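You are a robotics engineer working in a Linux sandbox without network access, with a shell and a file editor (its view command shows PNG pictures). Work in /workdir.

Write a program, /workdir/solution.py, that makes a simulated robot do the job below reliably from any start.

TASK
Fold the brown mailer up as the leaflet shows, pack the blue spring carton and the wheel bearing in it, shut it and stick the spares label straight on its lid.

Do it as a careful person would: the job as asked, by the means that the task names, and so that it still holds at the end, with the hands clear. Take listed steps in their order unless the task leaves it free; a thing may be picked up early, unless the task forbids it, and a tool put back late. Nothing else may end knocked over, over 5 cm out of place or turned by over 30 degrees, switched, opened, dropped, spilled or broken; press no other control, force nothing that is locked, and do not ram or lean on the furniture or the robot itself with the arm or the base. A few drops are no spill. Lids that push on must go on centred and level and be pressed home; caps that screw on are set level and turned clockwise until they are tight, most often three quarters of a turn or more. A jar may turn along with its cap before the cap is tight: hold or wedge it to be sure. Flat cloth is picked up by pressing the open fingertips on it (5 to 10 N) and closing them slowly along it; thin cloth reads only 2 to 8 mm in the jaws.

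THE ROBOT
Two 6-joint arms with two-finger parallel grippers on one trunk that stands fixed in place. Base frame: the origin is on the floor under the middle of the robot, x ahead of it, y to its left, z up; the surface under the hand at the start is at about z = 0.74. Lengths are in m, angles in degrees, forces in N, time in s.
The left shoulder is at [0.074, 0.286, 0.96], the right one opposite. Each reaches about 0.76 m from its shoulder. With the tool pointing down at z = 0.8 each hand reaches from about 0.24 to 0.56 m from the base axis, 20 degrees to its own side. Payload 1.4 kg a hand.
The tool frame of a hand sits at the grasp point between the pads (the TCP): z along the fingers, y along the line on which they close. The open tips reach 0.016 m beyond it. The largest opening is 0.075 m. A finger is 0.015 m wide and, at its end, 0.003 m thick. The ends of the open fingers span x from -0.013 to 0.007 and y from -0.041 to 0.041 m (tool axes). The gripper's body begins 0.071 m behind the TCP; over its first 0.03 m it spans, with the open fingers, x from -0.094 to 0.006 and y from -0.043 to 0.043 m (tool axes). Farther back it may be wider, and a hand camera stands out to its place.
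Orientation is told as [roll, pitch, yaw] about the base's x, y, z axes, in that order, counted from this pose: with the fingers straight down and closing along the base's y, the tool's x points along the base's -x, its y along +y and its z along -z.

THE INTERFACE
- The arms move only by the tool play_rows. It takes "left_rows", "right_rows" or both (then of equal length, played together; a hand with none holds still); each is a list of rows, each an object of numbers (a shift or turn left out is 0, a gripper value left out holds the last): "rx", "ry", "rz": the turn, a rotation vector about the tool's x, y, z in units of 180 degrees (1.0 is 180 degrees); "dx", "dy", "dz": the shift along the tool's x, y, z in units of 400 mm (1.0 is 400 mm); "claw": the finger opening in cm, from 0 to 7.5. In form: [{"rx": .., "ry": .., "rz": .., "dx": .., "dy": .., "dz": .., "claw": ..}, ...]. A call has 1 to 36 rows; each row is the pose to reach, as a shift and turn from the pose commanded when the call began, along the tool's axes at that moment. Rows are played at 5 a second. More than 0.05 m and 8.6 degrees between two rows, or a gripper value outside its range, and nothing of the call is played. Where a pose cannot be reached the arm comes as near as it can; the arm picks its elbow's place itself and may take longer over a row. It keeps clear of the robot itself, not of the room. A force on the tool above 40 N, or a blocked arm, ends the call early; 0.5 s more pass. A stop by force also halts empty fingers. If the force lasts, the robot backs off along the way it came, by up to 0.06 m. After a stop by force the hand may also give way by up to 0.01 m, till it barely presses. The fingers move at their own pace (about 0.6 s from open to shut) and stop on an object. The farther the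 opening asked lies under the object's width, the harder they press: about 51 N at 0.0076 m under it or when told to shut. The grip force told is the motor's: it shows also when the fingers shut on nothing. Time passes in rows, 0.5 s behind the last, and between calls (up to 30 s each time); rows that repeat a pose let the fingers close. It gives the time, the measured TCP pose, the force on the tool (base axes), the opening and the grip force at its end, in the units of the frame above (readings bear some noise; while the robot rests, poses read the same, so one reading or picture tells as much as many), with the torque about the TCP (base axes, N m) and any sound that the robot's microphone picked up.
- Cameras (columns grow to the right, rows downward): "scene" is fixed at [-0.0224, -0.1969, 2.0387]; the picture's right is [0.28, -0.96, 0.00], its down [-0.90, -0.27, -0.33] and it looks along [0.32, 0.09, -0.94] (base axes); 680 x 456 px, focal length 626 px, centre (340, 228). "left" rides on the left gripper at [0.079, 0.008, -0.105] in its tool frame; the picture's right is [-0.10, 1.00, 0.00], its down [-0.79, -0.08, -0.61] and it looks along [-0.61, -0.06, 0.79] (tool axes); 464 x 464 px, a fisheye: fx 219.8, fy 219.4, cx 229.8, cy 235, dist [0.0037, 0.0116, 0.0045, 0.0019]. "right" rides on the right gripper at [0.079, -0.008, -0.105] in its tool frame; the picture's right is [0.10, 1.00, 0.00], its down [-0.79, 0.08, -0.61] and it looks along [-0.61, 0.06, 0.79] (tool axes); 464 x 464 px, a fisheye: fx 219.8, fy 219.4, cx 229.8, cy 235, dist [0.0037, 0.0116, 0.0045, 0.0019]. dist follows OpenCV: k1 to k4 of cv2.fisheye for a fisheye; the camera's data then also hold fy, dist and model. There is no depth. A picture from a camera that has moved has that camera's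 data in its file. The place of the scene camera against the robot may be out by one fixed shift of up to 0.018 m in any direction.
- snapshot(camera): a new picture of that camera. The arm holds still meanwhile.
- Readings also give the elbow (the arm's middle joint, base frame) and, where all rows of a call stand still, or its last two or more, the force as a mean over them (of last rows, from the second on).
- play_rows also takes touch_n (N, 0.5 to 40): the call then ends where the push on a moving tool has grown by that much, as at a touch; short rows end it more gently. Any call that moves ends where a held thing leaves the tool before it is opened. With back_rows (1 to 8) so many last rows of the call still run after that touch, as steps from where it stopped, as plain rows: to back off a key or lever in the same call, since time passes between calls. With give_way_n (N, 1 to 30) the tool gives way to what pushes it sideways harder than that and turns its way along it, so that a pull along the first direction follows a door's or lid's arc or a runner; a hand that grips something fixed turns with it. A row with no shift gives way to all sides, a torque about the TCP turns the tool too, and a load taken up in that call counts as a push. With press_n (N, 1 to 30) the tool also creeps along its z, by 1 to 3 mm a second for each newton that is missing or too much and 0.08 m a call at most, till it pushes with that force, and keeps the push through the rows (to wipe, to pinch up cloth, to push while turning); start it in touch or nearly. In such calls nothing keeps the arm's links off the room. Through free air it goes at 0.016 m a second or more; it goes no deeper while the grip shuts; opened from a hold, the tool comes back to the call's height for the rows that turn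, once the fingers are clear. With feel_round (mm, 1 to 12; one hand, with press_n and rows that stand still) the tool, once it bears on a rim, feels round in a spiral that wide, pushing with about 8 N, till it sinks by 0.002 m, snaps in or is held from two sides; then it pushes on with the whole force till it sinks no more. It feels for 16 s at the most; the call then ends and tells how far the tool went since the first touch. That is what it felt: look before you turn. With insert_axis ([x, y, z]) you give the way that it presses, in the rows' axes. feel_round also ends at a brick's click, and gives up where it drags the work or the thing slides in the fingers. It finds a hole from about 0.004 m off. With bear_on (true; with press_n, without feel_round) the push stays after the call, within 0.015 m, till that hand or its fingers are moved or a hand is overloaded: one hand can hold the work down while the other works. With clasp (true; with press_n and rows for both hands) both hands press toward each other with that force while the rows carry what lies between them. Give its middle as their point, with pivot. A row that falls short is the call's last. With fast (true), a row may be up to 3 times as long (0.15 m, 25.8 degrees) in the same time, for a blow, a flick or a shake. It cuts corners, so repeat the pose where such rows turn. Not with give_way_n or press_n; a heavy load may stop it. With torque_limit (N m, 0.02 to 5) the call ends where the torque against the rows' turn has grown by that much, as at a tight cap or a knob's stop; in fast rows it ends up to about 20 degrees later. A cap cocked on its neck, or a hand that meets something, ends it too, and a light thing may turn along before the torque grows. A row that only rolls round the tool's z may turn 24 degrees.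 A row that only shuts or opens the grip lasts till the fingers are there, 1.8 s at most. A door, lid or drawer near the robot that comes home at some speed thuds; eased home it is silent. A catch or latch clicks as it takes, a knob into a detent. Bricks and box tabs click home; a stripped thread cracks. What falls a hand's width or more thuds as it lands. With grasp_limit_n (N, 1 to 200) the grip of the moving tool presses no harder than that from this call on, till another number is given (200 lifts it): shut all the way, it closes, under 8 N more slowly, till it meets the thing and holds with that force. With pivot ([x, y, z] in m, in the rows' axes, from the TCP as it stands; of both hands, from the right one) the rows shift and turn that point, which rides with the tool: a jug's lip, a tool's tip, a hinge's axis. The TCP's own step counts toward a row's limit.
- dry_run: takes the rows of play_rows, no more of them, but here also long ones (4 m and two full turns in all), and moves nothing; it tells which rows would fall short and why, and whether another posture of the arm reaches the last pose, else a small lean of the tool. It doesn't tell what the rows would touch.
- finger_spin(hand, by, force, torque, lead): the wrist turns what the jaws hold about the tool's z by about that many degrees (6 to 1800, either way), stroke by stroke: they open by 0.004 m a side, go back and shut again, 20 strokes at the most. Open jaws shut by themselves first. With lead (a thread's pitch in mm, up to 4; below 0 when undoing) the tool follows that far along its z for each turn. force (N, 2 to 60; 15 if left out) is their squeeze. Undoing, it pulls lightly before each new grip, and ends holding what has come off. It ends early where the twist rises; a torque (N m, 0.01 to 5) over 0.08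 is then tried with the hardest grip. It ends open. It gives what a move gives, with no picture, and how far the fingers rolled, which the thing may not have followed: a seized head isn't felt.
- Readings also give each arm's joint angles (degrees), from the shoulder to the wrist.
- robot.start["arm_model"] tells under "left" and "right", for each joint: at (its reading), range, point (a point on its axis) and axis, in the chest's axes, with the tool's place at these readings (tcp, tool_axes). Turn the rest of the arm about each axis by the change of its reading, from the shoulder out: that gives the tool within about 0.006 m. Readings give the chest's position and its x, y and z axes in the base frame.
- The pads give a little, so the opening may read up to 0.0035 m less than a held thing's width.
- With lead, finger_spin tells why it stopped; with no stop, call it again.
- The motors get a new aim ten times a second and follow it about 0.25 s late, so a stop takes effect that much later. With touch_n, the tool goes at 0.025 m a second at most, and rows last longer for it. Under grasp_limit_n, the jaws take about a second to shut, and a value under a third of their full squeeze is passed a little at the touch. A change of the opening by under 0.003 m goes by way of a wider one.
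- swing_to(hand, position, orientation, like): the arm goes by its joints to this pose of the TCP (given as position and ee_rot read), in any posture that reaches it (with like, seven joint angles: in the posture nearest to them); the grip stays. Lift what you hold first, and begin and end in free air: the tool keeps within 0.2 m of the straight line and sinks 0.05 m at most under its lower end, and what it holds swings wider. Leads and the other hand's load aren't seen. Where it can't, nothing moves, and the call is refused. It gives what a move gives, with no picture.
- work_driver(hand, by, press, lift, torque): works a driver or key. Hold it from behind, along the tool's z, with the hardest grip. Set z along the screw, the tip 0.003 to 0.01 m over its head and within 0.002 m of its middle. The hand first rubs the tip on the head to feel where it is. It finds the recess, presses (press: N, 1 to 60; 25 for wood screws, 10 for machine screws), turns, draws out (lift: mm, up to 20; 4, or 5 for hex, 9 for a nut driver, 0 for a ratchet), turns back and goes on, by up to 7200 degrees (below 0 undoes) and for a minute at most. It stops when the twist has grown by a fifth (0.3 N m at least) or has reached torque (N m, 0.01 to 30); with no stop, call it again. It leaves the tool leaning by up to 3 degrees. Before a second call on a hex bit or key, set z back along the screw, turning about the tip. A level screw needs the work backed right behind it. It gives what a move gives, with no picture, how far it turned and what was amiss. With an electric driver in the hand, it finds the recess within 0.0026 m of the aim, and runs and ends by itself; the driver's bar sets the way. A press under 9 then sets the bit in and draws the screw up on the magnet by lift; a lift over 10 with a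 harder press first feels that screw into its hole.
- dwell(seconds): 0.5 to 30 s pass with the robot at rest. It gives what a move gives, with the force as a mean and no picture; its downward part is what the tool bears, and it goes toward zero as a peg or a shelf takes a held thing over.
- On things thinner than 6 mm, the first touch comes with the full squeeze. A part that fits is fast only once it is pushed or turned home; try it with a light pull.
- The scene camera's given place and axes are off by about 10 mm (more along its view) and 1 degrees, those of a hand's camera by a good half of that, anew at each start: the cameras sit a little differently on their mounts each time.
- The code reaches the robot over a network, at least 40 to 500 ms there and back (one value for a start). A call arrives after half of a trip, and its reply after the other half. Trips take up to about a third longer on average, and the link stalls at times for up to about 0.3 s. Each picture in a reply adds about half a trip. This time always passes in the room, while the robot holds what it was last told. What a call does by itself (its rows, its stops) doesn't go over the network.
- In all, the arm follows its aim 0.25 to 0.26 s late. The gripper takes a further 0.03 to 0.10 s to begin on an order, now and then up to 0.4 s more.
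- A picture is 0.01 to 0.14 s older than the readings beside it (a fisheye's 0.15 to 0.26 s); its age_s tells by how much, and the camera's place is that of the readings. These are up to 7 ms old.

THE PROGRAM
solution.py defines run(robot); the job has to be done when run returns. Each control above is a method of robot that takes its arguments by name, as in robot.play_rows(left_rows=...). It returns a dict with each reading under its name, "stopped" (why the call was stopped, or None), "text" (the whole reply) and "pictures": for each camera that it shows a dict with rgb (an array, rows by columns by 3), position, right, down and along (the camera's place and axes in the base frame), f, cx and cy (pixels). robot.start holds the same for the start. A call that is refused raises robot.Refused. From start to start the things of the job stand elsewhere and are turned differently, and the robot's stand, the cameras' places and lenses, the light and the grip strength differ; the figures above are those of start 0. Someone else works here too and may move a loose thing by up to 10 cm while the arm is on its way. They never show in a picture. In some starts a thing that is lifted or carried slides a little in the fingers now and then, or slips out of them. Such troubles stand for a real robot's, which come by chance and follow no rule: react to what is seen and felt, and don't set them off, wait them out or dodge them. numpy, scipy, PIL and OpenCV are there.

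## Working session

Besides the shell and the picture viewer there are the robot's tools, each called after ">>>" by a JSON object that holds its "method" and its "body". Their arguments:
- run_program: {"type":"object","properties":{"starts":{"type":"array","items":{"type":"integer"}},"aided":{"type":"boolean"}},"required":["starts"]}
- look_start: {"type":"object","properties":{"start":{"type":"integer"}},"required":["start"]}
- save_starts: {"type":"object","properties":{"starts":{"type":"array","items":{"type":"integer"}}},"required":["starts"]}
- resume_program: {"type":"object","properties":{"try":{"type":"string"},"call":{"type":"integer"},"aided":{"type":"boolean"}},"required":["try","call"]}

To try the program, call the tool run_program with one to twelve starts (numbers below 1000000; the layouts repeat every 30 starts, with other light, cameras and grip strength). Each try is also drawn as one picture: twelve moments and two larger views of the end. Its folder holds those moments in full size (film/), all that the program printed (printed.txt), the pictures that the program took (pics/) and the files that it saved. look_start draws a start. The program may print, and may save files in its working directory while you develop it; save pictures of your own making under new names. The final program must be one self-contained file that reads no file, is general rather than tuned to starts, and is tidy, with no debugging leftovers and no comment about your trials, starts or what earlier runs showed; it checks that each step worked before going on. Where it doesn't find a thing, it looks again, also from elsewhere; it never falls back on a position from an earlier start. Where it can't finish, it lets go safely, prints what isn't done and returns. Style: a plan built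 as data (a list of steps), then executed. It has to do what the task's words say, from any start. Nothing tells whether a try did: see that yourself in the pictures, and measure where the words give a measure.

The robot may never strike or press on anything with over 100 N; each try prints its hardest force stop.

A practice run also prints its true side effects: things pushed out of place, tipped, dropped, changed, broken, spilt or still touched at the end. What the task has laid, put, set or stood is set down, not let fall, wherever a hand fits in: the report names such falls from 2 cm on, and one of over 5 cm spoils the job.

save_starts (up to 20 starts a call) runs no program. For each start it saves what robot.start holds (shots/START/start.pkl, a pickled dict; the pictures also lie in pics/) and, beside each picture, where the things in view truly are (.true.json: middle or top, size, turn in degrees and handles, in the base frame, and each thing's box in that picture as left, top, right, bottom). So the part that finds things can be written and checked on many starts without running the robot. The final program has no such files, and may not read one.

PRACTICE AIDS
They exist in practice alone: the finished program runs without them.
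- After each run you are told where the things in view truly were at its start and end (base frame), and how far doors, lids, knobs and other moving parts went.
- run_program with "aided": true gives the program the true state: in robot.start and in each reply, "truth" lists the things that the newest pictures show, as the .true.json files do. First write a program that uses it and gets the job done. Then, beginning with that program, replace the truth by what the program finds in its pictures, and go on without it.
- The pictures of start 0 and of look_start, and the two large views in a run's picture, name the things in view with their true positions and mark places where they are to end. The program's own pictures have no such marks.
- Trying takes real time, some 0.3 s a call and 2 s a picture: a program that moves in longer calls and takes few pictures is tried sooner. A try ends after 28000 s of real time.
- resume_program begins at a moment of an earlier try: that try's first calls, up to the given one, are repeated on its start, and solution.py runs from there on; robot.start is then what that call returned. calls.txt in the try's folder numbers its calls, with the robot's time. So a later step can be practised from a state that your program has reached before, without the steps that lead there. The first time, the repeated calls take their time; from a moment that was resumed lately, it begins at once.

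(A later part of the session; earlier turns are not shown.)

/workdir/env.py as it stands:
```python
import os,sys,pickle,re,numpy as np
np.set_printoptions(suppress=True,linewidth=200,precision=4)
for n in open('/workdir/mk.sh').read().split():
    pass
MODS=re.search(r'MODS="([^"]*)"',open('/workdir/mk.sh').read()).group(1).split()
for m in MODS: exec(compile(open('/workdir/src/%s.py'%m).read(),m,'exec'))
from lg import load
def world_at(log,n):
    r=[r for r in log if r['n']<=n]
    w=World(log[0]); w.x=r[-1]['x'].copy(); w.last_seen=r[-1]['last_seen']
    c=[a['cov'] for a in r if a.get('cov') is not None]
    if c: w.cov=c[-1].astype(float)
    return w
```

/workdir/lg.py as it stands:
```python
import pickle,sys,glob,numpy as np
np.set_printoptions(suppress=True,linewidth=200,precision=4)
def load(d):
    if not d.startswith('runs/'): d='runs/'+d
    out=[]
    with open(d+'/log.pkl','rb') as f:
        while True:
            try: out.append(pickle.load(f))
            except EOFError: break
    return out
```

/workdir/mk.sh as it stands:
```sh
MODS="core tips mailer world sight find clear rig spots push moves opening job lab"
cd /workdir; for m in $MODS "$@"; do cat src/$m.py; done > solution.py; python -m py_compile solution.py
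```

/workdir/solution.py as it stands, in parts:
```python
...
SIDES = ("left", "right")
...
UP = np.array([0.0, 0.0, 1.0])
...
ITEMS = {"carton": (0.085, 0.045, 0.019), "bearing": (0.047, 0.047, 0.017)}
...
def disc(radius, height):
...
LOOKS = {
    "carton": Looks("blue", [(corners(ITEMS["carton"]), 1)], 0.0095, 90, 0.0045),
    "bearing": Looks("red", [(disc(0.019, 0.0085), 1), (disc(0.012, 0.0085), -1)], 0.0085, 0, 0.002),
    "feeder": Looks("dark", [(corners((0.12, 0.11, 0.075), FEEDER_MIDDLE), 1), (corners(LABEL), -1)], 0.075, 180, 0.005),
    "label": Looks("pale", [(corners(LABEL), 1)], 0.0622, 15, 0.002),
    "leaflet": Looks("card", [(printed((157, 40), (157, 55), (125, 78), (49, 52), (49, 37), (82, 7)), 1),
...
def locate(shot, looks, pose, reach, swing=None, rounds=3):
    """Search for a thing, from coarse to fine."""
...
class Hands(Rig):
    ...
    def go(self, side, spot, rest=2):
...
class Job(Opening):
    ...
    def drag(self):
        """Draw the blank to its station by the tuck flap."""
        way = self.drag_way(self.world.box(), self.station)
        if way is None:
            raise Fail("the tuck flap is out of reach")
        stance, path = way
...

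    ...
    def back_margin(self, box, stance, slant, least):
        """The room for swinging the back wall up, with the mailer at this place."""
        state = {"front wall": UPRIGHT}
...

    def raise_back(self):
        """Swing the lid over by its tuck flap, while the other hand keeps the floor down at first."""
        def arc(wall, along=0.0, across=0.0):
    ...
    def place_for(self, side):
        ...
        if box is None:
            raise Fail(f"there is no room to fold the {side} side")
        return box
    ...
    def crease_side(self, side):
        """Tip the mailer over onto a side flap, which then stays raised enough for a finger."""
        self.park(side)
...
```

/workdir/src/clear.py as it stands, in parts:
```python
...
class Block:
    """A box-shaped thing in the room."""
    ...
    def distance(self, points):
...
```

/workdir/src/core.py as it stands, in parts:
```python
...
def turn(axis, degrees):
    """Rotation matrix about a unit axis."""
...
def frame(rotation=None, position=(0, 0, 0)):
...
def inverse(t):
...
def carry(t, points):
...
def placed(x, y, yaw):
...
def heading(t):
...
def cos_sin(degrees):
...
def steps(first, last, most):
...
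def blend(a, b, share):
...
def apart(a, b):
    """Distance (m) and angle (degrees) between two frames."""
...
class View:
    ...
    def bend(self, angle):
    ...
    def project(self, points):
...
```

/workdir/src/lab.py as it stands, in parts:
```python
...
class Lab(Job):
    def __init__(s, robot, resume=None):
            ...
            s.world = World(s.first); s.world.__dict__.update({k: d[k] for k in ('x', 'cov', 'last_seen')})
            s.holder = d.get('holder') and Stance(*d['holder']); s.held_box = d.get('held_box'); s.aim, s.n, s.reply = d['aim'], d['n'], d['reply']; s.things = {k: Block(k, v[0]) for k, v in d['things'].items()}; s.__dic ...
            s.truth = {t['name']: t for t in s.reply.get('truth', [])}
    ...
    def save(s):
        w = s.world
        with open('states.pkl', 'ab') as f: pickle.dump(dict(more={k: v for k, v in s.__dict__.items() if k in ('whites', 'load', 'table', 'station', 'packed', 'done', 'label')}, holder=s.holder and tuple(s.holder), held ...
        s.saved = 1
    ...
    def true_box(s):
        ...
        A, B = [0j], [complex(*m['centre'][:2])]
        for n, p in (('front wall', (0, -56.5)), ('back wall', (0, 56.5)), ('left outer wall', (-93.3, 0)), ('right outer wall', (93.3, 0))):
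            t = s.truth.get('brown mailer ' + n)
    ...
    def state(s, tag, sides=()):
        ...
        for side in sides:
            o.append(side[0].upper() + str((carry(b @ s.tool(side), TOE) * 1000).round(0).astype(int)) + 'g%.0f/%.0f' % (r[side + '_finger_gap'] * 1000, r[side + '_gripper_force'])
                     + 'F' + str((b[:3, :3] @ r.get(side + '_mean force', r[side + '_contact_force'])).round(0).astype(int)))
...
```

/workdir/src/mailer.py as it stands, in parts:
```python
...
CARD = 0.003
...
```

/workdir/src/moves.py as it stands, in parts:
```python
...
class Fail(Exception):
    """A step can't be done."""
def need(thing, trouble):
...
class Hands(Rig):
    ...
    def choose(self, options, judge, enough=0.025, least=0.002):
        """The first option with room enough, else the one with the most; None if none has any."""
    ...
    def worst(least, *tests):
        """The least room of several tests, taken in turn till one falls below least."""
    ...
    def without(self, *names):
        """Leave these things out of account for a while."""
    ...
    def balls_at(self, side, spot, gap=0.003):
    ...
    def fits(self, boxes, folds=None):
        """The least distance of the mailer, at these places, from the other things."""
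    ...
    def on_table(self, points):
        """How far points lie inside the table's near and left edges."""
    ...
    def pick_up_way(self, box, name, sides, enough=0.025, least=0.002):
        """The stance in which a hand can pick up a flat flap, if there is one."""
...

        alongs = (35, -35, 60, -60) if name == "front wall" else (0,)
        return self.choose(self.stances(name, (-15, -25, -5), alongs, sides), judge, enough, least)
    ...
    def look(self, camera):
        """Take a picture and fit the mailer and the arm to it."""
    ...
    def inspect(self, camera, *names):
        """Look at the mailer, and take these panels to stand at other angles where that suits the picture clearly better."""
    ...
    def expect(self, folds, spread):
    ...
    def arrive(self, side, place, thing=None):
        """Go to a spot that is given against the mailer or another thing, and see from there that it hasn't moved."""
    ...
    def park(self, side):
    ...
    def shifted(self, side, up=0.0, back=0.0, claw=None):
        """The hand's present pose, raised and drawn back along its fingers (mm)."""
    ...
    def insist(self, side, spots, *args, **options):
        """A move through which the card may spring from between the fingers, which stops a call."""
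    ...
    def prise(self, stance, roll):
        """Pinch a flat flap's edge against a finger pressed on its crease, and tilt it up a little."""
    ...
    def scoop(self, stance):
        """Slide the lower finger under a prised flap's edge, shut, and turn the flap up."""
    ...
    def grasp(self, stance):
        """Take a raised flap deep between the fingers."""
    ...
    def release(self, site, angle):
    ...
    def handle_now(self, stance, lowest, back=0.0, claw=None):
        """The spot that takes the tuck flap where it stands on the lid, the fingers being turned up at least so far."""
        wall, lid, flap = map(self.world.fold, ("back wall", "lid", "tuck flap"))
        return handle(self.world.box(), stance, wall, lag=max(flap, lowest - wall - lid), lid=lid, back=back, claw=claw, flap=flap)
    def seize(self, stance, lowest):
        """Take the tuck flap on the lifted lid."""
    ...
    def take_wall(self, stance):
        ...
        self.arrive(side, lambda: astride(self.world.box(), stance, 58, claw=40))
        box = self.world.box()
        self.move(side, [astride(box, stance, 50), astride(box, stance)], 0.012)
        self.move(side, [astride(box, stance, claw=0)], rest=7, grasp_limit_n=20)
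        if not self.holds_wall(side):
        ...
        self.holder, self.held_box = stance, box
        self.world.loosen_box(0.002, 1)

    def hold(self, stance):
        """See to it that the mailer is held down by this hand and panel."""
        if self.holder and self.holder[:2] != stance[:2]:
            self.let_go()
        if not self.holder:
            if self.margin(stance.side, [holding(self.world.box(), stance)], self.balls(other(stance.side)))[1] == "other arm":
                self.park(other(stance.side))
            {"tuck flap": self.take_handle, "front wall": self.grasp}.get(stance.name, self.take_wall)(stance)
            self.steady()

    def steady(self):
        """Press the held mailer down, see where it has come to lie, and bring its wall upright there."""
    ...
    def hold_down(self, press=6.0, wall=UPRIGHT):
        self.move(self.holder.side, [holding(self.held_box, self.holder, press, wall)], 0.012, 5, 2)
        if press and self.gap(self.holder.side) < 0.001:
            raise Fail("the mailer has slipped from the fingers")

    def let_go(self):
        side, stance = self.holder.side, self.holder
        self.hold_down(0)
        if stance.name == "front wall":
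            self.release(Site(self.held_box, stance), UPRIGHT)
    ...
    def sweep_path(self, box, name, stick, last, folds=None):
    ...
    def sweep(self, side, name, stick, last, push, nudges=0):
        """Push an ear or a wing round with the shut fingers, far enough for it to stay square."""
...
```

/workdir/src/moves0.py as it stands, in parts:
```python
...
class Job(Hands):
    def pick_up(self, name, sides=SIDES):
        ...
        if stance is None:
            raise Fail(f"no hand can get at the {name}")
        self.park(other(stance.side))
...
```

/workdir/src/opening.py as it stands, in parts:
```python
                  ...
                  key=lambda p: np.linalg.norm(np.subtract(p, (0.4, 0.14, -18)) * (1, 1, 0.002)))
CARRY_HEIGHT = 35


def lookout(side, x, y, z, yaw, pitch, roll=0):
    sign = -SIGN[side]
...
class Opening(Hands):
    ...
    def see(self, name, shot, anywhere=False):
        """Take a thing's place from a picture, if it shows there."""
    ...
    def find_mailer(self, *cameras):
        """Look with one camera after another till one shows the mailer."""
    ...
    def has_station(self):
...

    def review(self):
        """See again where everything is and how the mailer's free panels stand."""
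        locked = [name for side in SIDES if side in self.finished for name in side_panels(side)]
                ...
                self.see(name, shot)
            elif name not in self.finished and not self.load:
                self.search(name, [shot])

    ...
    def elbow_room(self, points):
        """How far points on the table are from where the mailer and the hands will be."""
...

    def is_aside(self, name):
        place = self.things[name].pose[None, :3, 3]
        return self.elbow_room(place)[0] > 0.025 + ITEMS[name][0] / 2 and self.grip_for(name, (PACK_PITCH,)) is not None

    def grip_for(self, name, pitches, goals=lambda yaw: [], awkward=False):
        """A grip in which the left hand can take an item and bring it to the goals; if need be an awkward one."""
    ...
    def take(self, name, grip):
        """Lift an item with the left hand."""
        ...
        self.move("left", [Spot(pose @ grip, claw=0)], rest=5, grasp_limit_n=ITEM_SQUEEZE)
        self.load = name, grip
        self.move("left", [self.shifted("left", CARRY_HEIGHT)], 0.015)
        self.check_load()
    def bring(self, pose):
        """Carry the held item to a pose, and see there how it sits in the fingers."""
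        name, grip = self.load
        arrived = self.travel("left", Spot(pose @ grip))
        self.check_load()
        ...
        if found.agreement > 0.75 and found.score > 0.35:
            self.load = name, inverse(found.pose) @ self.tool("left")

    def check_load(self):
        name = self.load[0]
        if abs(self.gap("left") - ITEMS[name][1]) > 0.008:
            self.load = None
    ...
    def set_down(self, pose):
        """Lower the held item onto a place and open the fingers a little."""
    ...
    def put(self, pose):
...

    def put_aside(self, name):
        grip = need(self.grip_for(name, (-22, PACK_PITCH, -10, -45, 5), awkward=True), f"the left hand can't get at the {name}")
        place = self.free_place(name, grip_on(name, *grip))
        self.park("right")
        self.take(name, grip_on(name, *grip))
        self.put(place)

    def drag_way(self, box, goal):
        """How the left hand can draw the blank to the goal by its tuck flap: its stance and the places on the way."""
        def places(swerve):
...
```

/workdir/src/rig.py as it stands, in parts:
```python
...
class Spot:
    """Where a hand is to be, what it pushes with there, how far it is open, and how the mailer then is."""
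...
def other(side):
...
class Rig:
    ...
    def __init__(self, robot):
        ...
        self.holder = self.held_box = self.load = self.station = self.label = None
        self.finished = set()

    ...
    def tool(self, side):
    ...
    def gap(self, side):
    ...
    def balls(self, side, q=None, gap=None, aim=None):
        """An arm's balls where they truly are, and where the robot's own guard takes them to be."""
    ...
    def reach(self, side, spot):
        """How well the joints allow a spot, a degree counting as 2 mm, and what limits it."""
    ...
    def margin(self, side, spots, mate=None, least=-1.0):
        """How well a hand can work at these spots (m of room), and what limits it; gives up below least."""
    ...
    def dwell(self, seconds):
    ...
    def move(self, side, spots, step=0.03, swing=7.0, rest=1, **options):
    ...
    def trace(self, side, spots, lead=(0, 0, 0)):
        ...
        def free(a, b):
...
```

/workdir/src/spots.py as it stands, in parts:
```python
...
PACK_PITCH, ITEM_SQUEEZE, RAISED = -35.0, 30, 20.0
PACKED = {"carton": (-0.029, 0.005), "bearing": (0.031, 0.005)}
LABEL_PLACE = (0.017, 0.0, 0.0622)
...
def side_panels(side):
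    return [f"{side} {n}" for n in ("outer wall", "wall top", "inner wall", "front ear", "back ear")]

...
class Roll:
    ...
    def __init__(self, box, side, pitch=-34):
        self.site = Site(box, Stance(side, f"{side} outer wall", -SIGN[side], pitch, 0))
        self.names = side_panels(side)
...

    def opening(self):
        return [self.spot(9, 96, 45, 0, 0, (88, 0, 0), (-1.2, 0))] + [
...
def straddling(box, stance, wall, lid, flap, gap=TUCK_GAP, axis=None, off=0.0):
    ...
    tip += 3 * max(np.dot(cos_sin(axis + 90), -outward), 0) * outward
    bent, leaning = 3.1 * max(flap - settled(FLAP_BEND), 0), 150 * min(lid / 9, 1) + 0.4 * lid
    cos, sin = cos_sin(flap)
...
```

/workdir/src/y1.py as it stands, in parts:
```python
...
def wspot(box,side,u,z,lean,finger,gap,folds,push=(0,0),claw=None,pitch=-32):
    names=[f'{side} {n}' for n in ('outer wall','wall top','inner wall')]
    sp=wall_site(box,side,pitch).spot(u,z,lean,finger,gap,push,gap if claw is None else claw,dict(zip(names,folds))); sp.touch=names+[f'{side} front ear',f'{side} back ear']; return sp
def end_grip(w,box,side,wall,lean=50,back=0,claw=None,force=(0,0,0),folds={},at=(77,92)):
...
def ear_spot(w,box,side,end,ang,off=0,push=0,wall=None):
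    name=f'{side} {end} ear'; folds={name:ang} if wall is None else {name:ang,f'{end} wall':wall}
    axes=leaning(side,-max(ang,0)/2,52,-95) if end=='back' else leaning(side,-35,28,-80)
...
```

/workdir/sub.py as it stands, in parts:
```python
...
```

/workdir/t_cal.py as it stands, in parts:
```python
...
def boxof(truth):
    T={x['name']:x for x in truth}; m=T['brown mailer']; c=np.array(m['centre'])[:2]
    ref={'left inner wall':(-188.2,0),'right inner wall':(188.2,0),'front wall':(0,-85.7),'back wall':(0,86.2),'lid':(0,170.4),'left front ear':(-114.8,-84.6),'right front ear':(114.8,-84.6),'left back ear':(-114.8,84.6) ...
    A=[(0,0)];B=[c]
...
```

View /workdir/v/a.png

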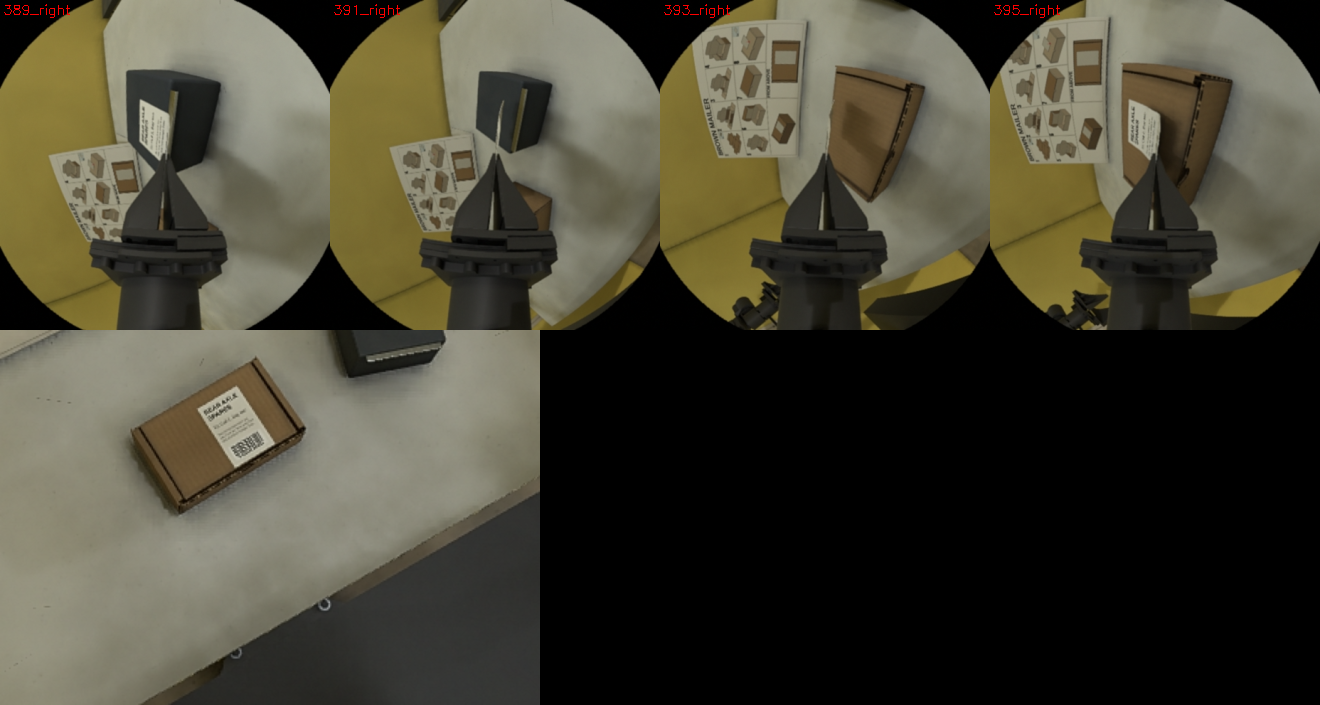

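```bash
cd /workdir && cp src/job.py old/job_1600.py && cat > src/job.py <<'E'


# ----------------------------------------------------------- folding the tray

SIDE_PLACES = {"right": [(x, y, yaw) for y in (0.16, 0.18, 0.13, 0.2) for x in (0.42, 0.4, 0.44) for yaw in (-90, -84, -97)],
               "left": [(x, y, yaw) for y in (0.04, 0.07, 0.01, 0.1) for x in (0.42, 0.44, 0.4) for yaw in (-88, -82, -95)]}
HOLDS = {"right": Stance("left", "tuck flap", -1, 30, 35, 45), "left": Stance("right", "right outer wall", -1, -38, -20)}
FRONT_HOLDS = [Stance("left", "front wall", -1, pitch, along) for along in (-55, -35) for pitch in (-35, -25, -45)]
TILT_SPINS = (0, 14, 26)
BACK_WAYS = [(Stance("left", "tuck flap", 1, pitch, along), slant) for along in (-30, -15, 0) for pitch in (-38, -33)
             for slant in ((0, -32, 40), (10, -36, 40))]
TILT, HAND_OVER, WALL_BEND, EAR_BEND = 48.0, 95.0, 148.0, 167.0


def arc_lag(wall):
    return float(np.interp(wall, (0, 40, HAND_OVER, WALL_BEND), (LOWEST, 20, 4, 0)))


class Tray(Opening):
    """Standing the four walls up and locking them."""

    def stands(self, name, least):
        return self.world.fold(name) >= least

    def pick_up(self, name, *sides):
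        """Raise a flat flap far enough for the fingers to take it."""
        stance = need(self.pick_up_way(self.world.box(), name, sides), f"no hand can get at the {name}")
        self.park(other(stance.side))
        for attempt in range(4):
            if self.stands(name, 7.5):
                self.scoop(stance)
            else:
                self.prise(stance, 17 + 2 * attempt)
            self.inspect(stance.side, name)
            if self.stands(name, RAISED):
                return

    def drag(self):
        """Draw the blank to its station by the tuck flap."""
        stance, path = need(self.drag_way(self.world.box(), self.station), "the tuck flap is out of reach")
        self.park("right")
        site, _ = self.grasp(stance)
        there = Site(self.station, stance)
        self.move("left", [Site(raised(p, 3), stance).on(50) for p in (site.box, *path)] + [there.on(80), there.on(45)], 0.015, 5)
        self.world.put_box(*self.station[:2, 3], heading(self.station), 0.008, 3)
        self.release(there, 45)
        self.expect({stance.name: 38}, 4)
        self.find_mailer("left")

    def front_way(self, box, least=0.002):
        def judge(stance, least):
            return self.margin(stance.side, Site(box, stance).bend_path(LOWEST, WALL_BEND), None, least)

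        return self.choose(self.stances("front wall", (-25, -15, -32), (0, 30, -30)), judge, 0.018, least)

    def front_margin(self, box, least):
        """The room for what is left to do on the front wall, with the mailer at this place."""
        room = (1.0, "")
        if not self.stands("front wall", 82):
            self.front_way(box, least)
            room = self.chosen
        if not self.stands("front wall", RAISED):
            self.pick_up_way(box, "front wall", SIDES, 0.015, least)
            room = min(room, self.chosen)
        return room

    def raise_front(self):
        """Bend the front wall far over and wait, so that it springs back to upright."""
        stance = need(self.front_way(self.world.box()), "no hand can get at the front wall")
        self.park(other(stance.side))
        site, angle = self.grasp(stance)
        self.bend(site, angle, WALL_BEND)
        self.dwell(30)
        self.bend(site, WALL_BEND, UPRIGHT, 1)
        self.release(site, UPRIGHT)
        self.expect({"front wall": UPRIGHT, "left front ear": -8, "right front ear": -8}, 4)
        self.world.loosen_box(0.004, 1.5)
        self.park(stance.side)
        self.inspect("scene", "front wall")

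    def back_way(self, box, least=0.002):
        return self.choose(BACK_WAYS, lambda way, least: self.back_margin(box, *way, least), 0.015, least), self.chosen

    def back_margin(self, box, stance, slant, least):
        """The room for swinging the back wall up, with the mailer at this place."""
        state = {"front wall": UPRIGHT}
        swing = [Site(box, stance).on(LOWEST, 74)] + [handle(box, stance, a, lag=arc_lag(a)) for a in steps(0, WALL_BEND, 37)]
        finger = assuming([floor_finger(box, *slant, 3, 9), floor_finger(box, *slant, 75)],
                          {**state, "back wall": HAND_OVER - 5, "lid": 7, "tuck flap": 5})
        return self.worst(least, lambda: self.margin("left", assuming(swing, state), None, least), lambda: self.margin(
            "right", finger, self.balls_at("left", handle(box, stance, HAND_OVER, lag=arc_lag(HAND_OVER))), least))

    def raise_back(self):
        """Swing the lid over by its tuck flap, while the other hand keeps the floor down at first."""
        def arc(wall, along=0.0, across=0.0):
            cos, sin = cos_sin(wall)
            return handle(self.held_box, stance, wall, (along * cos - across * sin, along * sin + across * cos), arc_lag(wall))

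        def finger(height, press=0.0):
            return floor_finger(self.world.box(), *slant, height, press)

        stance, slant = need(self.back_way(self.world.box())[0], "there is no room to raise the back wall")
        self.park("right")
        if self.stands("back wall", 12):
            self.seize(stance, LOWEST)
        else:
            self.bend(*self.grasp(stance), LOWEST, 1)
        first = max(self.world.fold("back wall"), 0)
        self.go("right", finger(75))
        self.look("right")
        self.move("right", [finger(16)], 0.015)
        self.look("right")
        self.move("right", [finger(3), finger(3, 9)], 0.005, 2.5)
        self.move("left", [arc(a, 1.5, 1.5) for a in steps(first, HAND_OVER - 8, 6)] + [arc(HAND_OVER, -7, 1.8)], 0.015, rest=2)
        self.check_hold()
        self.expect({"back wall": HAND_OVER - 5, "lid": 7, "tuck flap": 5}, 4)
        self.move("right", [finger(3), finger(16), finger(75)], 0.02, rest=0)
        self.park("right")
        self.move("left", [arc(a, np.interp(a, (100, WALL_BEND), (-6, -1.5)), 1.4) for a in steps(HAND_OVER + 4, WALL_BEND, 6)], 0.015)
        self.check_hold()
        self.dwell(30)
        self.leave_back_wall()

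    def leave_back_wall(self):
        """Let the back wall come upright, bend the tuck flap to where it is handy, and let go."""
        box, stance = self.held_box, self.holder
        self.move("left", [handle(box, stance, a, (0, -1.5), np.interp(a, (86, WALL_BEND), (20, 0))) for a in steps(WALL_BEND, 86, 6)], 0.02)
        self.move("left", [handle(box, stance, 86, (0, -7), lag) for lag in (20, 35, 50, 68)], 0.012, rest=4)
        self.move("left", [handle(box, stance, 85, (0, -7), 42), handle(box, stance, 85, lag=42)], 0.015)
        self.move("left", [self.shifted("left", 0, 0, 36), self.shifted("left", 0, 45)], 0.012)
        self.holder = None
        self.expect({"back wall": 81, "lid": 2, "tuck flap": 33, "left back ear": -1, "right back ear": -1}, 5)
        self.world.loosen_box(0.005, 2)
        self.park("left")
        self.inspect("scene", "back wall")

    def side_margin(self, side, box, least):
        """The room for the work on one side, with the mailer at this place."""
        stance, ears = HOLDS[side], {f"{side} front ear": 88, f"{side} back ear": 88}
        state = {"back wall": UPRIGHT, "lid": 0, "tuck flap": 45}
        mate = self.balls_at(stance.side, holding(box, stance))
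        return self.worst(
            least, lambda: self.fits([box]), lambda: self.margin(stance.side, [holding(box, stance, 6)], None, least),
            lambda: max(self.tilt_margin(side, box, spin, least) for spin in TILT_SPINS),
            lambda: self.margin(side, self.sweep_path(box, f"{side} back ear", STICKS["back ear"][0], EAR_BEND, state), mate, least),
            lambda: self.margin(side, self.sweep_path(box, f"{side} front ear", STICKS["front ear"][0], EAR_BEND, state), None, least),
            lambda: self.margin(side, assuming(Roll(box, side).outline(), {**state, **ears}), mate, least))

    def tilt_margin(self, side, box, spin, least):
        box = box @ frame(turn(UP, -SIGN[side] * spin))
        spots = assuming([holding(tipped(box, side, TILT), HOLDS[side])], {f"{side} outer wall": TILT})
        return min(self.fits([box]), self.margin(HOLDS[side].side, spots, None, least))

    def front_hold(self, goal):
        """How the left hand can take the front wall, slide the mailer to the goal and hold it there."""
        def judge(stance, least):
            spots = [Site(box, stance).on(UPRIGHT, 74, claw=SCOOP_GAP), holding(box, stance, 6), holding(blend(box, goal, 0.5), stance)]
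            return self.margin("left", spots + [holding(goal, stance, 9)], None, least)

        box = self.world.box()
        return need(self.choose(FRONT_HOLDS, judge, 0.008, -0.004), "the left hand can't get at the front wall")

    def present(self, side):
        """Slide the mailer to where the hands can work on one of its sides."""
        goal = need(self.choose([placed(*p) for p in SIDE_PLACES[side]], lambda box, least: self.side_margin(side, box, least), 0.0105, 0),
                    f"there is no room to fold the {side} side")
        self.hold(self.front_hold(goal) if side == "right" else HOLDS[side])
        self.shift_box(goal)
        self.places[side] = goal

    def fold_ear(self, side, end):
        if (side, end) == ("right", "front"):
            self.hold(self.front_hold(self.world.box()))
            self.hold_down(9)
        else:
            self.hold(HOLDS[side])
        self.sweep(side, f"{side} {end} ear", STICKS[f"{end} ear"][0], EAR_BEND, 1.4)

    def crease_side(self, side):
        """Tip the mailer over onto a side flap, which then stays raised enough for a finger."""
        self.hold(HOLDS[side])
        self.park(side)
        stance, box = self.holder, self.held_box
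        spin = self.choose(TILT_SPINS, lambda spin, least: self.tilt_margin(side, box, spin, least), 0.012, -1)
        turned = box @ frame(turn(UP, -SIGN[side] * spin))
        spots = [holding(box, stance), holding(turned, stance)] + [holding(tipped(turned, side, a), stance) for a in steps(0, TILT, 10)]
        for spot in spots[2:]:
            spot.force = -2.5 * UP
        self.move(stance.side, spots, 0.02, rest=6)
        self.move(stance.side, spots[::-1], 0.02, rest=0)
        self.expect({f"{side} outer wall": settled(TILT - 5)}, 6)
        self.world.loosen_box(0.005, 2)
        self.steady()

    def roll_side(self, side):
        """Stand a side wall up, roll it over the ears and pinch it till its tabs catch in the floor."""
        self.hold(HOLDS[side])
        self.hold_down(7, 86)
        self.clicks = 0
        roll = self.straddle_side(side) if self.curl(side) > 45 else self.lift_side(side)
        self.insist(side, roll.down(), 0.01, 4, rest=1)
        caught = any(self.pinch_side(side, roll) for _ in range(3))
        self.insist(side, roll.leaving(), 0.015, rest=0, grasp_limit_n=200)
        self.expect(dict(zip(roll.names, (90, 81, 98, 90, 90) if caught else (52, 57, 49, 90, 90))), 2 if caught else 10)
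        self.look(side)

    def curl(self, side):
        return self.world.fold(f"{side} wall top") + self.world.fold(f"{side} inner wall")

    def is_rolled(self, side):
        return self.stands(f"{side} outer wall", 80) and self.curl(side) > 160

    def lift_side(self, side):
        """Push a straight side flap upright from below, then bend its upper half over with the upper finger."""
        name = f"{side} outer wall"
        self.arrive(side, lambda: Roll(self.world.box(), side).under(self.world.fold(name), self.world.fold(name), 152, 0))
        roll, flap = Roll(self.world.box(), side), self.world.fold(name)
        if flap < 10:
            raise Fail(f"the {name} lies too flat")
        low = max(flap - 9, 4)
        self.move(side, [roll.under(low, flap, 142, 0), roll.under(low, flap, 118, 0), roll.under(flap + 10, flap)], 0.012)
        self.move(side, [roll.under(a, flap) for a in steps(flap + 10, 70, 12)], 0.012)
        self.move(side, roll.opening(), 0.012, rest=2)
        self.hold_down(7, 91)
        self.insist(side, roll.over(), 0.01, rest=1)
        return roll

    def straddle_side(self, side):
        """Take a side flap that has sprung open again between the open fingers, and push it upright."""
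        name = f"{side} outer wall"
        self.arrive(side, lambda: Roll(self.world.box(), side).behind(self.world.fold(name), 55))
        roll = Roll(self.world.box(), side)
        self.hold_down(7, 91)
        self.insist(side, [roll.behind(a) for a in steps(self.world.fold(name), 80, 12)] + roll.over()[-1:], 0.01, rest=1)
        return roll

    def pinch_side(self, side, roll):
        """Pinch a rolled wall flat and ease off; tells whether it stays so without pushing the fingers apart."""
        self.insist(side, roll.shutting()[:-1], 0.01, grasp_limit_n=45)
        self.insist(side, roll.shutting()[-1:], 0.01, rest=9)
        self.insist(side, [roll.seating(0)], 0.003, rest=4, grasp_limit_n=6)
        if self.gap(side) > 0.0115:
            return False
        self.insist(side, [roll.seating(17)], 0.01, rest=4)
        return self.reply[side + "_gripper_force"] < 0.7

    def latch_side(self, side):
        """Press on top of a rolled wall till both its tabs have clicked home."""
        self.hold(HOLDS[side])
        roll = Roll(self.world.box(), side)
        if apart(self.tool(side), roll.topping(20).pose)[0] > 0.06:
            self.arrive(side, lambda: Roll(self.world.box(), side).topping(30))
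            roll = Roll(self.world.box(), side)
        self.move(side, [roll.topping(20), roll.topping(12)], 0.02, rest=3)
        for press in (7, 12):
            self.move(side, [roll.topping(0), roll.topping(0, press)], 0.005, rest=3)
            if self.clicks >= 2:
                self.finished.add(side)
                break
        self.move(side, [roll.topping(0), roll.topping(30)], 0.015)
E
cat > src/close.py <<'E'


# ---------------------------------------------- packing, shutting and labelling

PACKING_PLACES = [(x, y, yaw) for yaw in (-77, -84, -70) for x in (0.44, 0.425, 0.455) for y in (0.035, 0.06, 0.01)]
SHUTTING, PROPPING = Stance("right", "back wall", -1, -38, 0), Stance("left", "back wall", -1, 39, -10)
WING_BEND = 168.0
DABS = ((-8, 24), (0, 2), (0, -17), (0, -36), (-20, -36), (20, -36), (20, 36), (-20, 36))

LabelWay = namedtuple("LabelWay", "stance take lay yaw")


def lid_hold(side, lag):
    """The tuck flap taken from one side, which leaves the other side's wing free."""
    return Stance(side, "tuck flap", SIGN[side], 56, 52, lag)


def packed_pose(box, name, yaw, across):
    """Where an item lies in the mailer, when the hand that has it in this grip points toward the lid."""
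    return box @ frame(turn(UP, 90 - yaw), (across, 0.005, CARD + ITEMS[name][2] / 2))


class Job(Tray):
    """Filling the mailer, shutting it and sticking the label on."""

    def closing_margin(self, box, least):
        """The room for all that follows the side walls, with the mailer at this place."""
        def wing(side):
            stance = lid_hold(other(side), 33 if side == "left" else settled(FLAP_BEND))
            spots = [holding(box, stance, 6), handle(box, stance, back=55, claw=56), *self.flap_path(box, stance)[-1:] * (side == "left")]
            return self.worst(least, lambda: self.margin(stance.side, spots, None, least), lambda: self.wing_way(box, side, stance, least)[1])

        wings = {f"{side} lid wing": UPRIGHT for side in SIDES}
        shutting = assuming([straddling(box, SHUTTING, *state) for state in ((86, 2, 52, 56, 100, 18), (89, 30, 74, 56, 100), (90, 50, 107))]
                            + [on_lid(box, SHUTTING, 90, 90, 60, 0, 7)], wings)
        propping = assuming([backing(box, PROPPING, 22, 45), backing(box, PROPPING, 0, 0, 8)], shutting[1].folds)
        packing = [Spot(packed_pose(box, name, 0, PACKED[name]) @ grip_on(name, 0, PACK_PITCH), claw=0.047, box=box) for name in ITEMS]
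        return self.worst(least, lambda: self.fits([box]), lambda: (self.on_table(box[:3, 3]) - 0.06, "table's edge"),
                          lambda: min(self.reach("left", spot)[0] for spot in packing),
                          lambda: self.margin("right", [holding(box, HOLDS["left"], 6), *shutting], None, least),
                          lambda: self.margin("left", propping, self.balls_at("right", shutting[1]), least),
                          lambda: wing("left"), lambda: wing("right"), lambda: self.label_way(box, least)[1])

    def present_for_packing(self):
        goal = need(self.choose([placed(*p) for p in PACKING_PLACES], self.closing_margin, 0.009, -0.005), "there is no room to shut the mailer")
        self.hold(HOLDS["left"])
        self.shift_box(goal)
        self.let_go()
        self.park("right")
        self.places["packing"] = goal

    def is_packed(self, name):
        """Whether an item lies on the mailer's floor, clear of where the wings and the tuck flap go."""
        outline = carry(inverse(self.world.box()) @ self.things[name].pose, LOOKS[name].parts[0][0])
        return (np.abs(outline[:, :2] - (0, 0.004)) < (0.075, 0.054)).all()

    def pack(self, name):
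        def goal(height=0.0):
            return raised(packed_pose(self.world.box(), name, grip[0], across), height)

        def clearance(across):
            middle = packed_pose(box, name, 0, across)[None, :3, 3]
            return min([0.036] + [self.things[item].distance(middle)[0] for item in inside])

        box, inside = self.world.box(), [item for item in ITEMS if item != name and self.is_packed(item)]
        across = max((PACKED[name], -PACKED[name], 0.04, -0.04), key=clearance)
        with self.without(*inside):
            grip = self.grip_for(name, (PACK_PITCH,), lambda yaw: [packed_pose(box, name, yaw, across)])
        if grip is None:
            self.move_aside(name)
            return
        outside = (np.abs(carry(inverse(box), self.things[name].pose[:3, 3])[:2]) > (0.09, 0.056)).any()
        self.park("right")
        self.take(name, grip_on(name, *grip))
        if outside:
            self.bring(frame(None, box[:3, :3] @ (-0.16 - across, -0.035, 0)) @ goal(CARRY_HEIGHT))
            self.move("left", [self.shifted("left", 74 - CARRY_HEIGHT), Spot(frame(None, -0.04 * box[:3, 1]) @ goal(74) @ self.load.grip)], rest=2)
            self.check_load()
            self.look("left")
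            self.move("left", [Spot(goal(70) @ self.load.grip)], 0.015, rest=0)
        self.set_down(goal())
        self.move("left", [self.shifted("left", 25), Spot(frame(None, -0.04 * box[:3, 1]) @ goal(85) @ grip_on(name, *grip))], 0.015)
        self.things[name] = Block(name, goal())
        if not self.see(name, self.look("left")):
            self.search(name)

    def wing_way(self, box, side, stance, least=-1.0):
        def judge(stick, least):
            return self.margin(side, self.sweep_path(box, f"{side} lid wing", stick, WING_BEND), mate, least)

        mate = self.balls_at(stance.side, holding(box, stance))
        return self.choose(STICKS["lid wing"], judge, 0.017, least), self.chosen

    def fold_wing(self, side):
        self.hold(lid_hold(other(side), self.world.fold("tuck flap")))
        self.sweep(side, f"{side} lid wing", self.wing_way(self.world.box(), side, self.holder)[0], WING_BEND, 2.4, 3)

    def flap_path(self, box, stance):
        return [handle(box, stance, UPRIGHT, (0, -6), lag, np.interp(lag, (40, FLAP_BEND), (0, -14))) for lag in steps(stance.lag, FLAP_BEND, 8)]

    def bend_flap(self):
        """Bend the tuck flap over, so that it stays about half way."""
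        self.hold(lid_hold("right", self.world.fold("tuck flap")))
        self.park("left")
        self.move("right", self.flap_path(self.held_box, self.holder), 0.015, rest=4)
        self.check_hold()
        self.holder = self.holder._replace(lag=settled(FLAP_BEND))
        self.move("right", [handle(self.held_box, self.holder, UPRIGHT, (0, -6), lid=8)], 0.015)
        self.let_go()
        self.inspect("right", "tuck flap")

    def lid_state(self):
        return [self.world.fold(name) for name in ("back wall", "lid", "tuck flap")]

    def guide(self, lead, *states):
        """Take the lid and its tuck flap through these states with the right hand, and see where they have got to."""
        lead = self.trace("right", [straddling(self.world.box(), SHUTTING, *state) for state in states], lead)
        self.expect(dict(zip(("back wall", "lid", "tuck flap"), states[-1])), 4)
        self.look("right")
        return lead

    def shut(self):
        """Lower the lid with one fingertip on it and one on its tuck flap, curling the flap in behind the front wall."""
        if self.holder:
            self.let_go()
        self.park("left")
        self.arrive("right", lambda: straddling(self.world.box(), SHUTTING, *self.lid_state(), 56, 100, 18))
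        wall, lid, flap = self.lid_state()
        lead = self.guide(np.zeros(3), (wall, lid, flap, 56, 100, 3),
                          *((89, max(angle, lid), flap + more, 56, 100) for angle, more in ((8, 12), (16, 18), (30, 22))))
        self.prop_back()
        lead = self.guide(lead, (90, 40, 76, 56, 100))
        lead = self.guide(lead, (90, 44, 80), (90, 46, 94), (90, 48, 107), (90, 50, 107))
        for flap in (108, 111, 114):
            if self.stands("tuck flap", 103):
                break
            lead = self.guide(lead, (90, 50, flap))
        self.guide(lead, (90, 58, 107), (90, 66, 106), (90, 71, 104))
        self.press_lid()

    def prop_back(self):
        """Stand the left hand behind the mailer, so that it can't slide away."""
        self.arrive("left", lambda: backing(self.world.box(), PROPPING, 22, 45))
        box = self.world.box()
        self.move("left", [backing(box, PROPPING, 12, 12), backing(box, PROPPING, 0, 8)], 0.012, rest=1)
        self.move("left", [backing(box, PROPPING), backing(box, PROPPING, 0, 0, 8)], 0.005, 2.5, 2)

    def press_lid(self):
        box = self.world.box()
        self.move("right", [on_lid(box, SHUTTING, 72, 100, TUCK_GAP, 0, 2), on_lid(box, SHUTTING, 73, 90, 60, 0, 2)], 0.006, 3, 2)
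        self.move("right", [on_lid(box, SHUTTING, a, 90, 60, 0, 3) for a in (80, 86, 90)], 0.006, 3, 2)
        self.move("right", [on_lid(box, SHUTTING, 90, 90, 60, 0, 7)], 0.006, 3, 2)
        self.move("right", [on_lid(box, SHUTTING, 90, 90, 60), on_lid(box, SHUTTING, 90, 95, 60, 50)], 0.012, rest=2)
        self.move("left", [backing(box, PROPPING), backing(box, PROPPING, 12, 12), backing(box, PROPPING, 22, 70)], 0.015)
        self.expect({"back wall": 90, "lid": 90, "tuck flap": 88}, 3)
        self.world.loosen_box(0.003, 1.5)
        for side in SIDES:
            self.park(side)
        self.inspect("scene", "lid")

    def label_way(self, box, least=0.002):
        """How the right hand can both take the label and lay it on the mailer, and how the left one dabs it."""
        goal, shut = box @ frame(None, LABEL_PLACE), {"back wall": 90, "lid": 90, "tuck flap": 88, "left lid wing": 90, "right lid wing": 90}

        @cache
        def taking(stance, lean):
            return (1.0, "") if self.label else self.margin("right", Tab(self.things["feeder"].pose, stance).taking(lean), None, least)

        def judge(way, least):
            laying = assuming(Tab(goal, way.stance).laying(way.lay), shut)
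            dabs = assuming([dabbing(goal, heading(box) + way.yaw, *DABS[0], h, 5 * (h == 0)) for h in (0, 25)], shut)
            for spot in laying + dabs:
                spot.box = box
            return self.worst(least, lambda: taking(way.stance, way.take), lambda: self.margin("right", laying, None, least),
                              lambda: self.margin("left", dabs, self.balls_at("right", laying[2]), least))

        stances = [self.label] if self.label else self.stances("label", (0, 15, -15, 30, -30, 45, -45, 60, -60), sides=("right",))
        ways = [LabelWay(stance, *leans, yaw) for leans in ((54, 52), (46, 52), (46, 44), (36, 52), (36, 44), (36, 36))
                for stance in stances for yaw in (10, -20)]
        return self.choose(ways, judge, 0.009, least), self.chosen

    def label_goal(self):
        return self.world.box() @ frame(None, LABEL_PLACE)

    def has_label(self):
        return self.label is not None or "label" in self.finished

    def take_label(self):
        """Pinch the label's free end and pull it off the feeder."""
        def spots():
            return Tab(self.things["feeder"].pose, way.stance).taking(way.take)

        way = need(self.label_way(self.world.box(), -0.004)[0], "no hand can carry the label to the lid")
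        self.arrive("right", lambda: spots()[0], "feeder")
        self.move("right", spots()[:3], 0.006, rest=2)
        self.move("right", spots()[3:4], rest=5, grasp_limit_n=200)
        self.move("right", spots()[4:], 0.008)
        self.label = way.stance
        self.go("right", Tab(self.label_goal(), way.stance).laying(way.lay)[0])
        shot = self.look("scene")
        if sample(shot.evidence("dark"), shot.project(carry(self.things["feeder"].pose, disc(0.02, 0)))[None]).mean() < -0.4:
            self.label = None

    def stick_label(self):
        """Lay the label on the lid, set it straight, and dab it down with the other hand."""
        def spots():
            return Tab(self.label_goal() @ correction, way.stance).laying(way.lay)

        def dab(place, height, press=0.0):
            return dabbing(self.label_goal(), heading(self.world.box()) + way.yaw, *place, height, press)

        way, correction = need(self.label_way(self.world.box(), -0.01)[0], "no hand can lay the label on the lid"), frame()
        self.arrive("right", lambda: spots()[0])
        self.move("right", spots()[:3], 0.008, rest=2)
        for _ in range(2):
            found = locate(self.look("right"), LOOKS["label's far half"], self.label_goal(), 0.025)
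            if found.agreement < 0.7 or np.less(apart(found.pose, self.label_goal()), (0.0025, 2)).all():
                break
            correction = inverse(found.pose) @ self.label_goal() @ correction
            self.move("right", spots()[1:3], 0.008, rest=2)
        self.arrive("left", lambda: dab(DABS[0], 35))
        self.move("left", [dab(DABS[0], 10)], 0.012, rest=0)
        self.move("left", [dab(DABS[0], 0), dab(DABS[0], 0, 5)], 0.004, rest=3)
        self.insist("right", spots()[3:4], rest=4)
        self.insist("right", spots()[4:], 0.006, rest=0)
        self.label = None
        self.finished.add("label")
        self.park("right")
        for last, place in zip(DABS, DABS[1:]):
            self.move("left", [dab(last, 0), dab(last, 12), dab(place, 14)], 0.012, rest=0)
            self.move("left", [dab(place, 0), dab(place, 0, 5)], 0.005, rest=2)
        self.move("left", [dab(DABS[-1], 0), dab(DABS[-1], 40)], 0.012)
        self.park("left")

    def inspect_label(self):
        found = locate(self.look("scene"), LOOKS["label"], self.label_goal(), 0.03)
        if found.agreement > 0.7 and np.less(apart(found.pose, self.label_goal()), (0.015, 6)).all():
            self.finished.add("inspection")
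E
cat > src/plan.py <<'E'


# -------------------------------------------------------------------- the plan

Step = namedtuple("Step", "words action check")
TRIES = 5

ASIDE = [Step(f"get the {name} out of the way", (Job.put_aside, name), (Job.is_aside, name)) for name in ITEMS]


def side_stage(side):
    return [Step(f"bring the {side} side within reach", (Job.present, side), (Job.is_at, side)),
            *(Step(f"fold the {side} {end} ear in", (Job.fold_ear, side, end), (Job.stands, f"{side} {end} ear", 75))
              for end in ("front", "back")),
            Step(f"crease the {side} side", (Job.crease_side, side), (Job.stands, f"{side} outer wall", 12)),
            Step(f"roll the {side} wall over the ears", (Job.roll_side, side), (Job.is_rolled, side)),
            Step(f"click the {side} wall's tabs home", (Job.latch_side, side), (Job.is_finished, side))]


# Each stage is a list of steps. After a mishap its steps are gone through again, and those whose check holds are skipped.
PLAN = [
    [Step("find the things", (Job.survey,), (Job.has_station,))],
    [*ASIDE,
     Step("push the blank within reach", (Job.push_blank,), (Job.within_reach,)),
     Step("pick the tuck flap up", (Job.pick_up, "tuck flap", "left"), (Job.stands, "tuck flap", RAISED)),
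     Step("draw the blank to where there is room", (Job.drag,), (Job.is_at_station,)),
     Step("pick the front wall up", (Job.pick_up, "front wall", *SIDES), (Job.stands, "front wall", RAISED)),
     Step("stand the front wall up", (Job.raise_front,), (Job.stands, "front wall", 80)),
     Step("stand the back wall up", (Job.raise_back,), (Job.stands, "back wall", 73))],
    [*ASIDE, *side_stage("right")],
    side_stage("left"),
    [Step("bring the mailer to where it can be shut", (Job.present_for_packing,), (Job.is_at, "packing"))],
    [Step(f"pack the {name}", (Job.pack, name), (Job.is_packed, name)) for name in ITEMS],
    [Step("fold the lid's left wing in", (Job.fold_wing, "left"), (Job.stands, "left lid wing", 84)),
     Step("bend the tuck flap", (Job.bend_flap,), (Job.stands, "tuck flap", 42)),
     Step("fold the lid's right wing in", (Job.fold_wing, "right"), (Job.stands, "right lid wing", 84)),
     Step("shut the lid", (Job.shut,), (Job.stands, "lid", 84))],
    [Step("take the label", (Job.take_label,), (Job.has_label,)),
     Step("stick the label on the lid", (Job.stick_label,), (Job.is_finished, "label")),
     Step("see that the label sits straight", (Job.inspect_label,), (Job.is_finished, "inspection"))],
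]


def perform(job, step):
    """Do a step unless it is done; once more if it didn't take."""
    (action, *arguments), (check, *conditions) = step.action, step.check
    for _ in range(2):
        if check(job, *conditions):
            return
        print(step.words)
        action(job, *arguments)
    if not check(job, *conditions):
        raise Fail("it didn't take")


def complete(job, stage):
    """Work through a stage, beginning anew after a mishap; gives the steps that are left undone."""
    left = stage
    for attempt in range(TRIES):
        try:
            if attempt:
                job.recover()
            for number, step in enumerate(stage):
                left = stage[number:]
                perform(job, step)
            return []
        except (Fail, job.robot.Refused) as trouble:
            print(f"Trouble while trying to {left[0].words}: {trouble}")
    return left


def execute(job, plan):
    for number, stage in enumerate(plan):
        left = complete(job, stage)
        if left:
            with suppress(Fail, job.robot.Refused):
                job.clear_hands()
            print("Not done:", "; ".join(step.words for step in chain(left, *plan[number + 1:])))
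            return
    print("The mailer is packed, shut and labelled.")
E
cat > src/main.py <<'E'


def run(robot):
    execute(Job(robot), PLAN)
E
python - <<'E'
from sub import sub
sub('spots','PACKED = {"carton": (-0.029, 0.005), "bearing": (0.031, 0.005)}','PACKED = {"carton": -0.029, "bearing": 0.031}')
sub('spots','bent, leaning = 3.1 *','bent, leaning = 3.5 *')
sub('spots','''    def opening(self):''','''    def behind(self, angle, back=0.0):
        """The open fingers round a flap that is curled already, or drawn back from there."""
        cos, sin = cos_sin(angle)
        u, z = np.array([44 * cos + 8 * sin, 44 * sin - 8 * cos]) + back * np.array(cos_sin(40))
        return self.spot(u, z, 50, 1, 74, (angle, 55, 50))

    def opening(self):''')
sub('rig','''        self.finished = set()''','''        self.finished, self.places = set(), {}''')
sub('moves','''        self.move(self.holder.side, [holding(self.held_box, self.holder, press, wall)], 0.012, 5, 2)
        if press and self.gap(self.holder.side) < 0.001:
            raise Fail("the mailer has slipped from the fingers")
''','''        self.move(self.holder.side, [holding(self.held_box, self.holder, press, wall)], 0.012, 5, 2)
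        if press:
            self.check_hold()

    def check_hold(self):
        if self.gap(self.holder.side) < 0.001:
            raise Fail("the mailer has slipped from the fingers")
''')
sub('moves','''            if self.margin(stance.side, [holding(self.world.box(), stance)], self.balls(other(stance.side)))[1] == "other arm":
                self.park(other(stance.side))
''','''            self.park(other(stance.side))
''')
sub('moves','''        self.world.loosen_box(0.002, 1)

    def shift_box(self, goal):''','''        self.world.loosen_box(0.002, 1)

    def back_off(self, side):
        """Open a hand that holds the mailer, draw it out of whatever it is in, and park it."""
        if apart(self.tool(side), parking(side))[0] > 0.05:
            if self.gap(side) > 0.001 and self.reply[side + "_gripper_force"] > 2:
                self.insist(side, [self.shifted(side), self.shifted(side, claw=min(self.gap(side) * 1000 + 25, 74))], 0.012, rest=3)
            self.insist(side, [self.shifted(side, 8, 45)], 0.015, grasp_limit_n=200)
            if not self.travel(side, Spot(parking(side)), 0):
                self.move(side, [self.shifted(side, 80)], 0.02)
                self.park(side)

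    def shift_box(self, goal):''')
sub('opening','''CARRY_HEIGHT = 35
''','''CARRY_HEIGHT = 35

Load = namedtuple("Load", "name grip origin")
''')
sub('opening','''    def review(self):
''','''    def is_finished(self, part):
        return part in self.finished

    def is_at(self, place):
        return place in self.places and np.less(apart(self.world.box(), self.places[place]), (0.025, 9)).all()

    def clear_hands(self):
        """Put a carried item back, let go of the mailer and park the hands."""
        if self.load:
            with suppress(Fail):
                self.put(self.load.origin)
        if self.load:
            below = self.tool("left") @ inverse(self.load.grip)
            self.set_down(frame(turn(UP, heading(below)), (*below[:2, 3], self.load.origin[2, 3])))
        for side in SIDES[::-1] if self.holder and self.holder.side == "left" else SIDES:
            self.back_off(side)
        self.holder = None

    def recover(self):
        self.clear_hands()
        if self.has_station():
            self.review()

    def review(self):
''')
sub('opening','''            elif name not in self.finished and not self.load:
''','''            else:
''')
sub('opening','''    def is_aside(self, name):
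        place = self.things[name].pose[None, :3, 3]
        return self.elbow_room(place)[0] > 0.025 + ITEMS[name][0] / 2 and self.grip_for(name, (PACK_PITCH,)) is not None
''','''    def is_aside(self, name):
        return name in self.places and apart(self.things[name].pose, self.places[name])[0] < 0.02
''')
sub('opening','''        self.load = name, grip
''','''        self.load = Load(name, grip, pose)
''')
sub('opening','''        name, grip = self.load
        arrived''','''        name, grip, _ = self.load
        arrived''')
sub('opening','''            self.load = name, inverse(found.pose) @ self.tool("left")''','''            self.load = self.load._replace(grip=inverse(found.pose) @ self.tool("left"))''')
sub('opening','''        name = self.load[0]
        if abs''','''        name = self.load.name
        if abs''')
sub('opening','''        name, grip = self.load
        self.check_load()''','''        name, grip, _ = self.load
        self.check_load()''')
sub('opening','''        name = self.load[0]
        self.bring''','''        name = self.load.name
        self.bring''')
sub('opening','''    def put_aside(self, name):
        grip =''','''    def put_aside(self, name):
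        """Leave an item where it is if it is out of the way and handy there, else move it."""
        place = self.things[name].pose[None, :3, 3]
        if self.elbow_room(place)[0] < 0.025 + ITEMS[name][0] / 2 or self.grip_for(name, (PACK_PITCH,)) is None:
            self.move_aside(name)
        self.places[name] = self.things[name].pose

    def move_aside(self, name):
        grip =''')
sub('opening','''        box = self.world.box()
        flat = self.world.fold("tuck flap") < RAISED
''','''        box = self.world.box()
        flat = self.world.fold("tuck flap") < RAISED
''')
sub('lab',"('whites', 'load', 'table', 'station', 'packed', 'done', 'label')},","('whites', 'station', 'finished', 'places', 'clicks', 'stage')}, load=s.load and tuple(s.load), label=s.label and tuple(s.label),")
sub('lab',"s.__dict__.update(d.get('more', {'load': None}));","s.__dict__.update({'finished': set(), 'places': {}, 'station': None, **d.get('more', {})}); s.load = d.get('load') and Load(*d['load']); s.label = d.get('label') and Stance(*d['label']);")
E
sed -i 's/opening job lab/opening job close plan lab/' mk.sh; grep -n "WING_BEND\|self.load\[" src/{moves,opening,job,close}.py | head; python -c "
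from env import *
print('ok', len(PLAN))"
```

```text
src/close.py:7:WING_BEND = 168.0
src/close.py:89:            return self.margin(side, self.sweep_path(box, f"{side} lid wing", stick, WING_BEND), mate, least)
src/close.py:96:        self.sweep(side, f"{side} lid wing", self.wing_way(self.world.box(), side, self.holder)[0], WING_BEND, 2.4, 3)
ok 8
```

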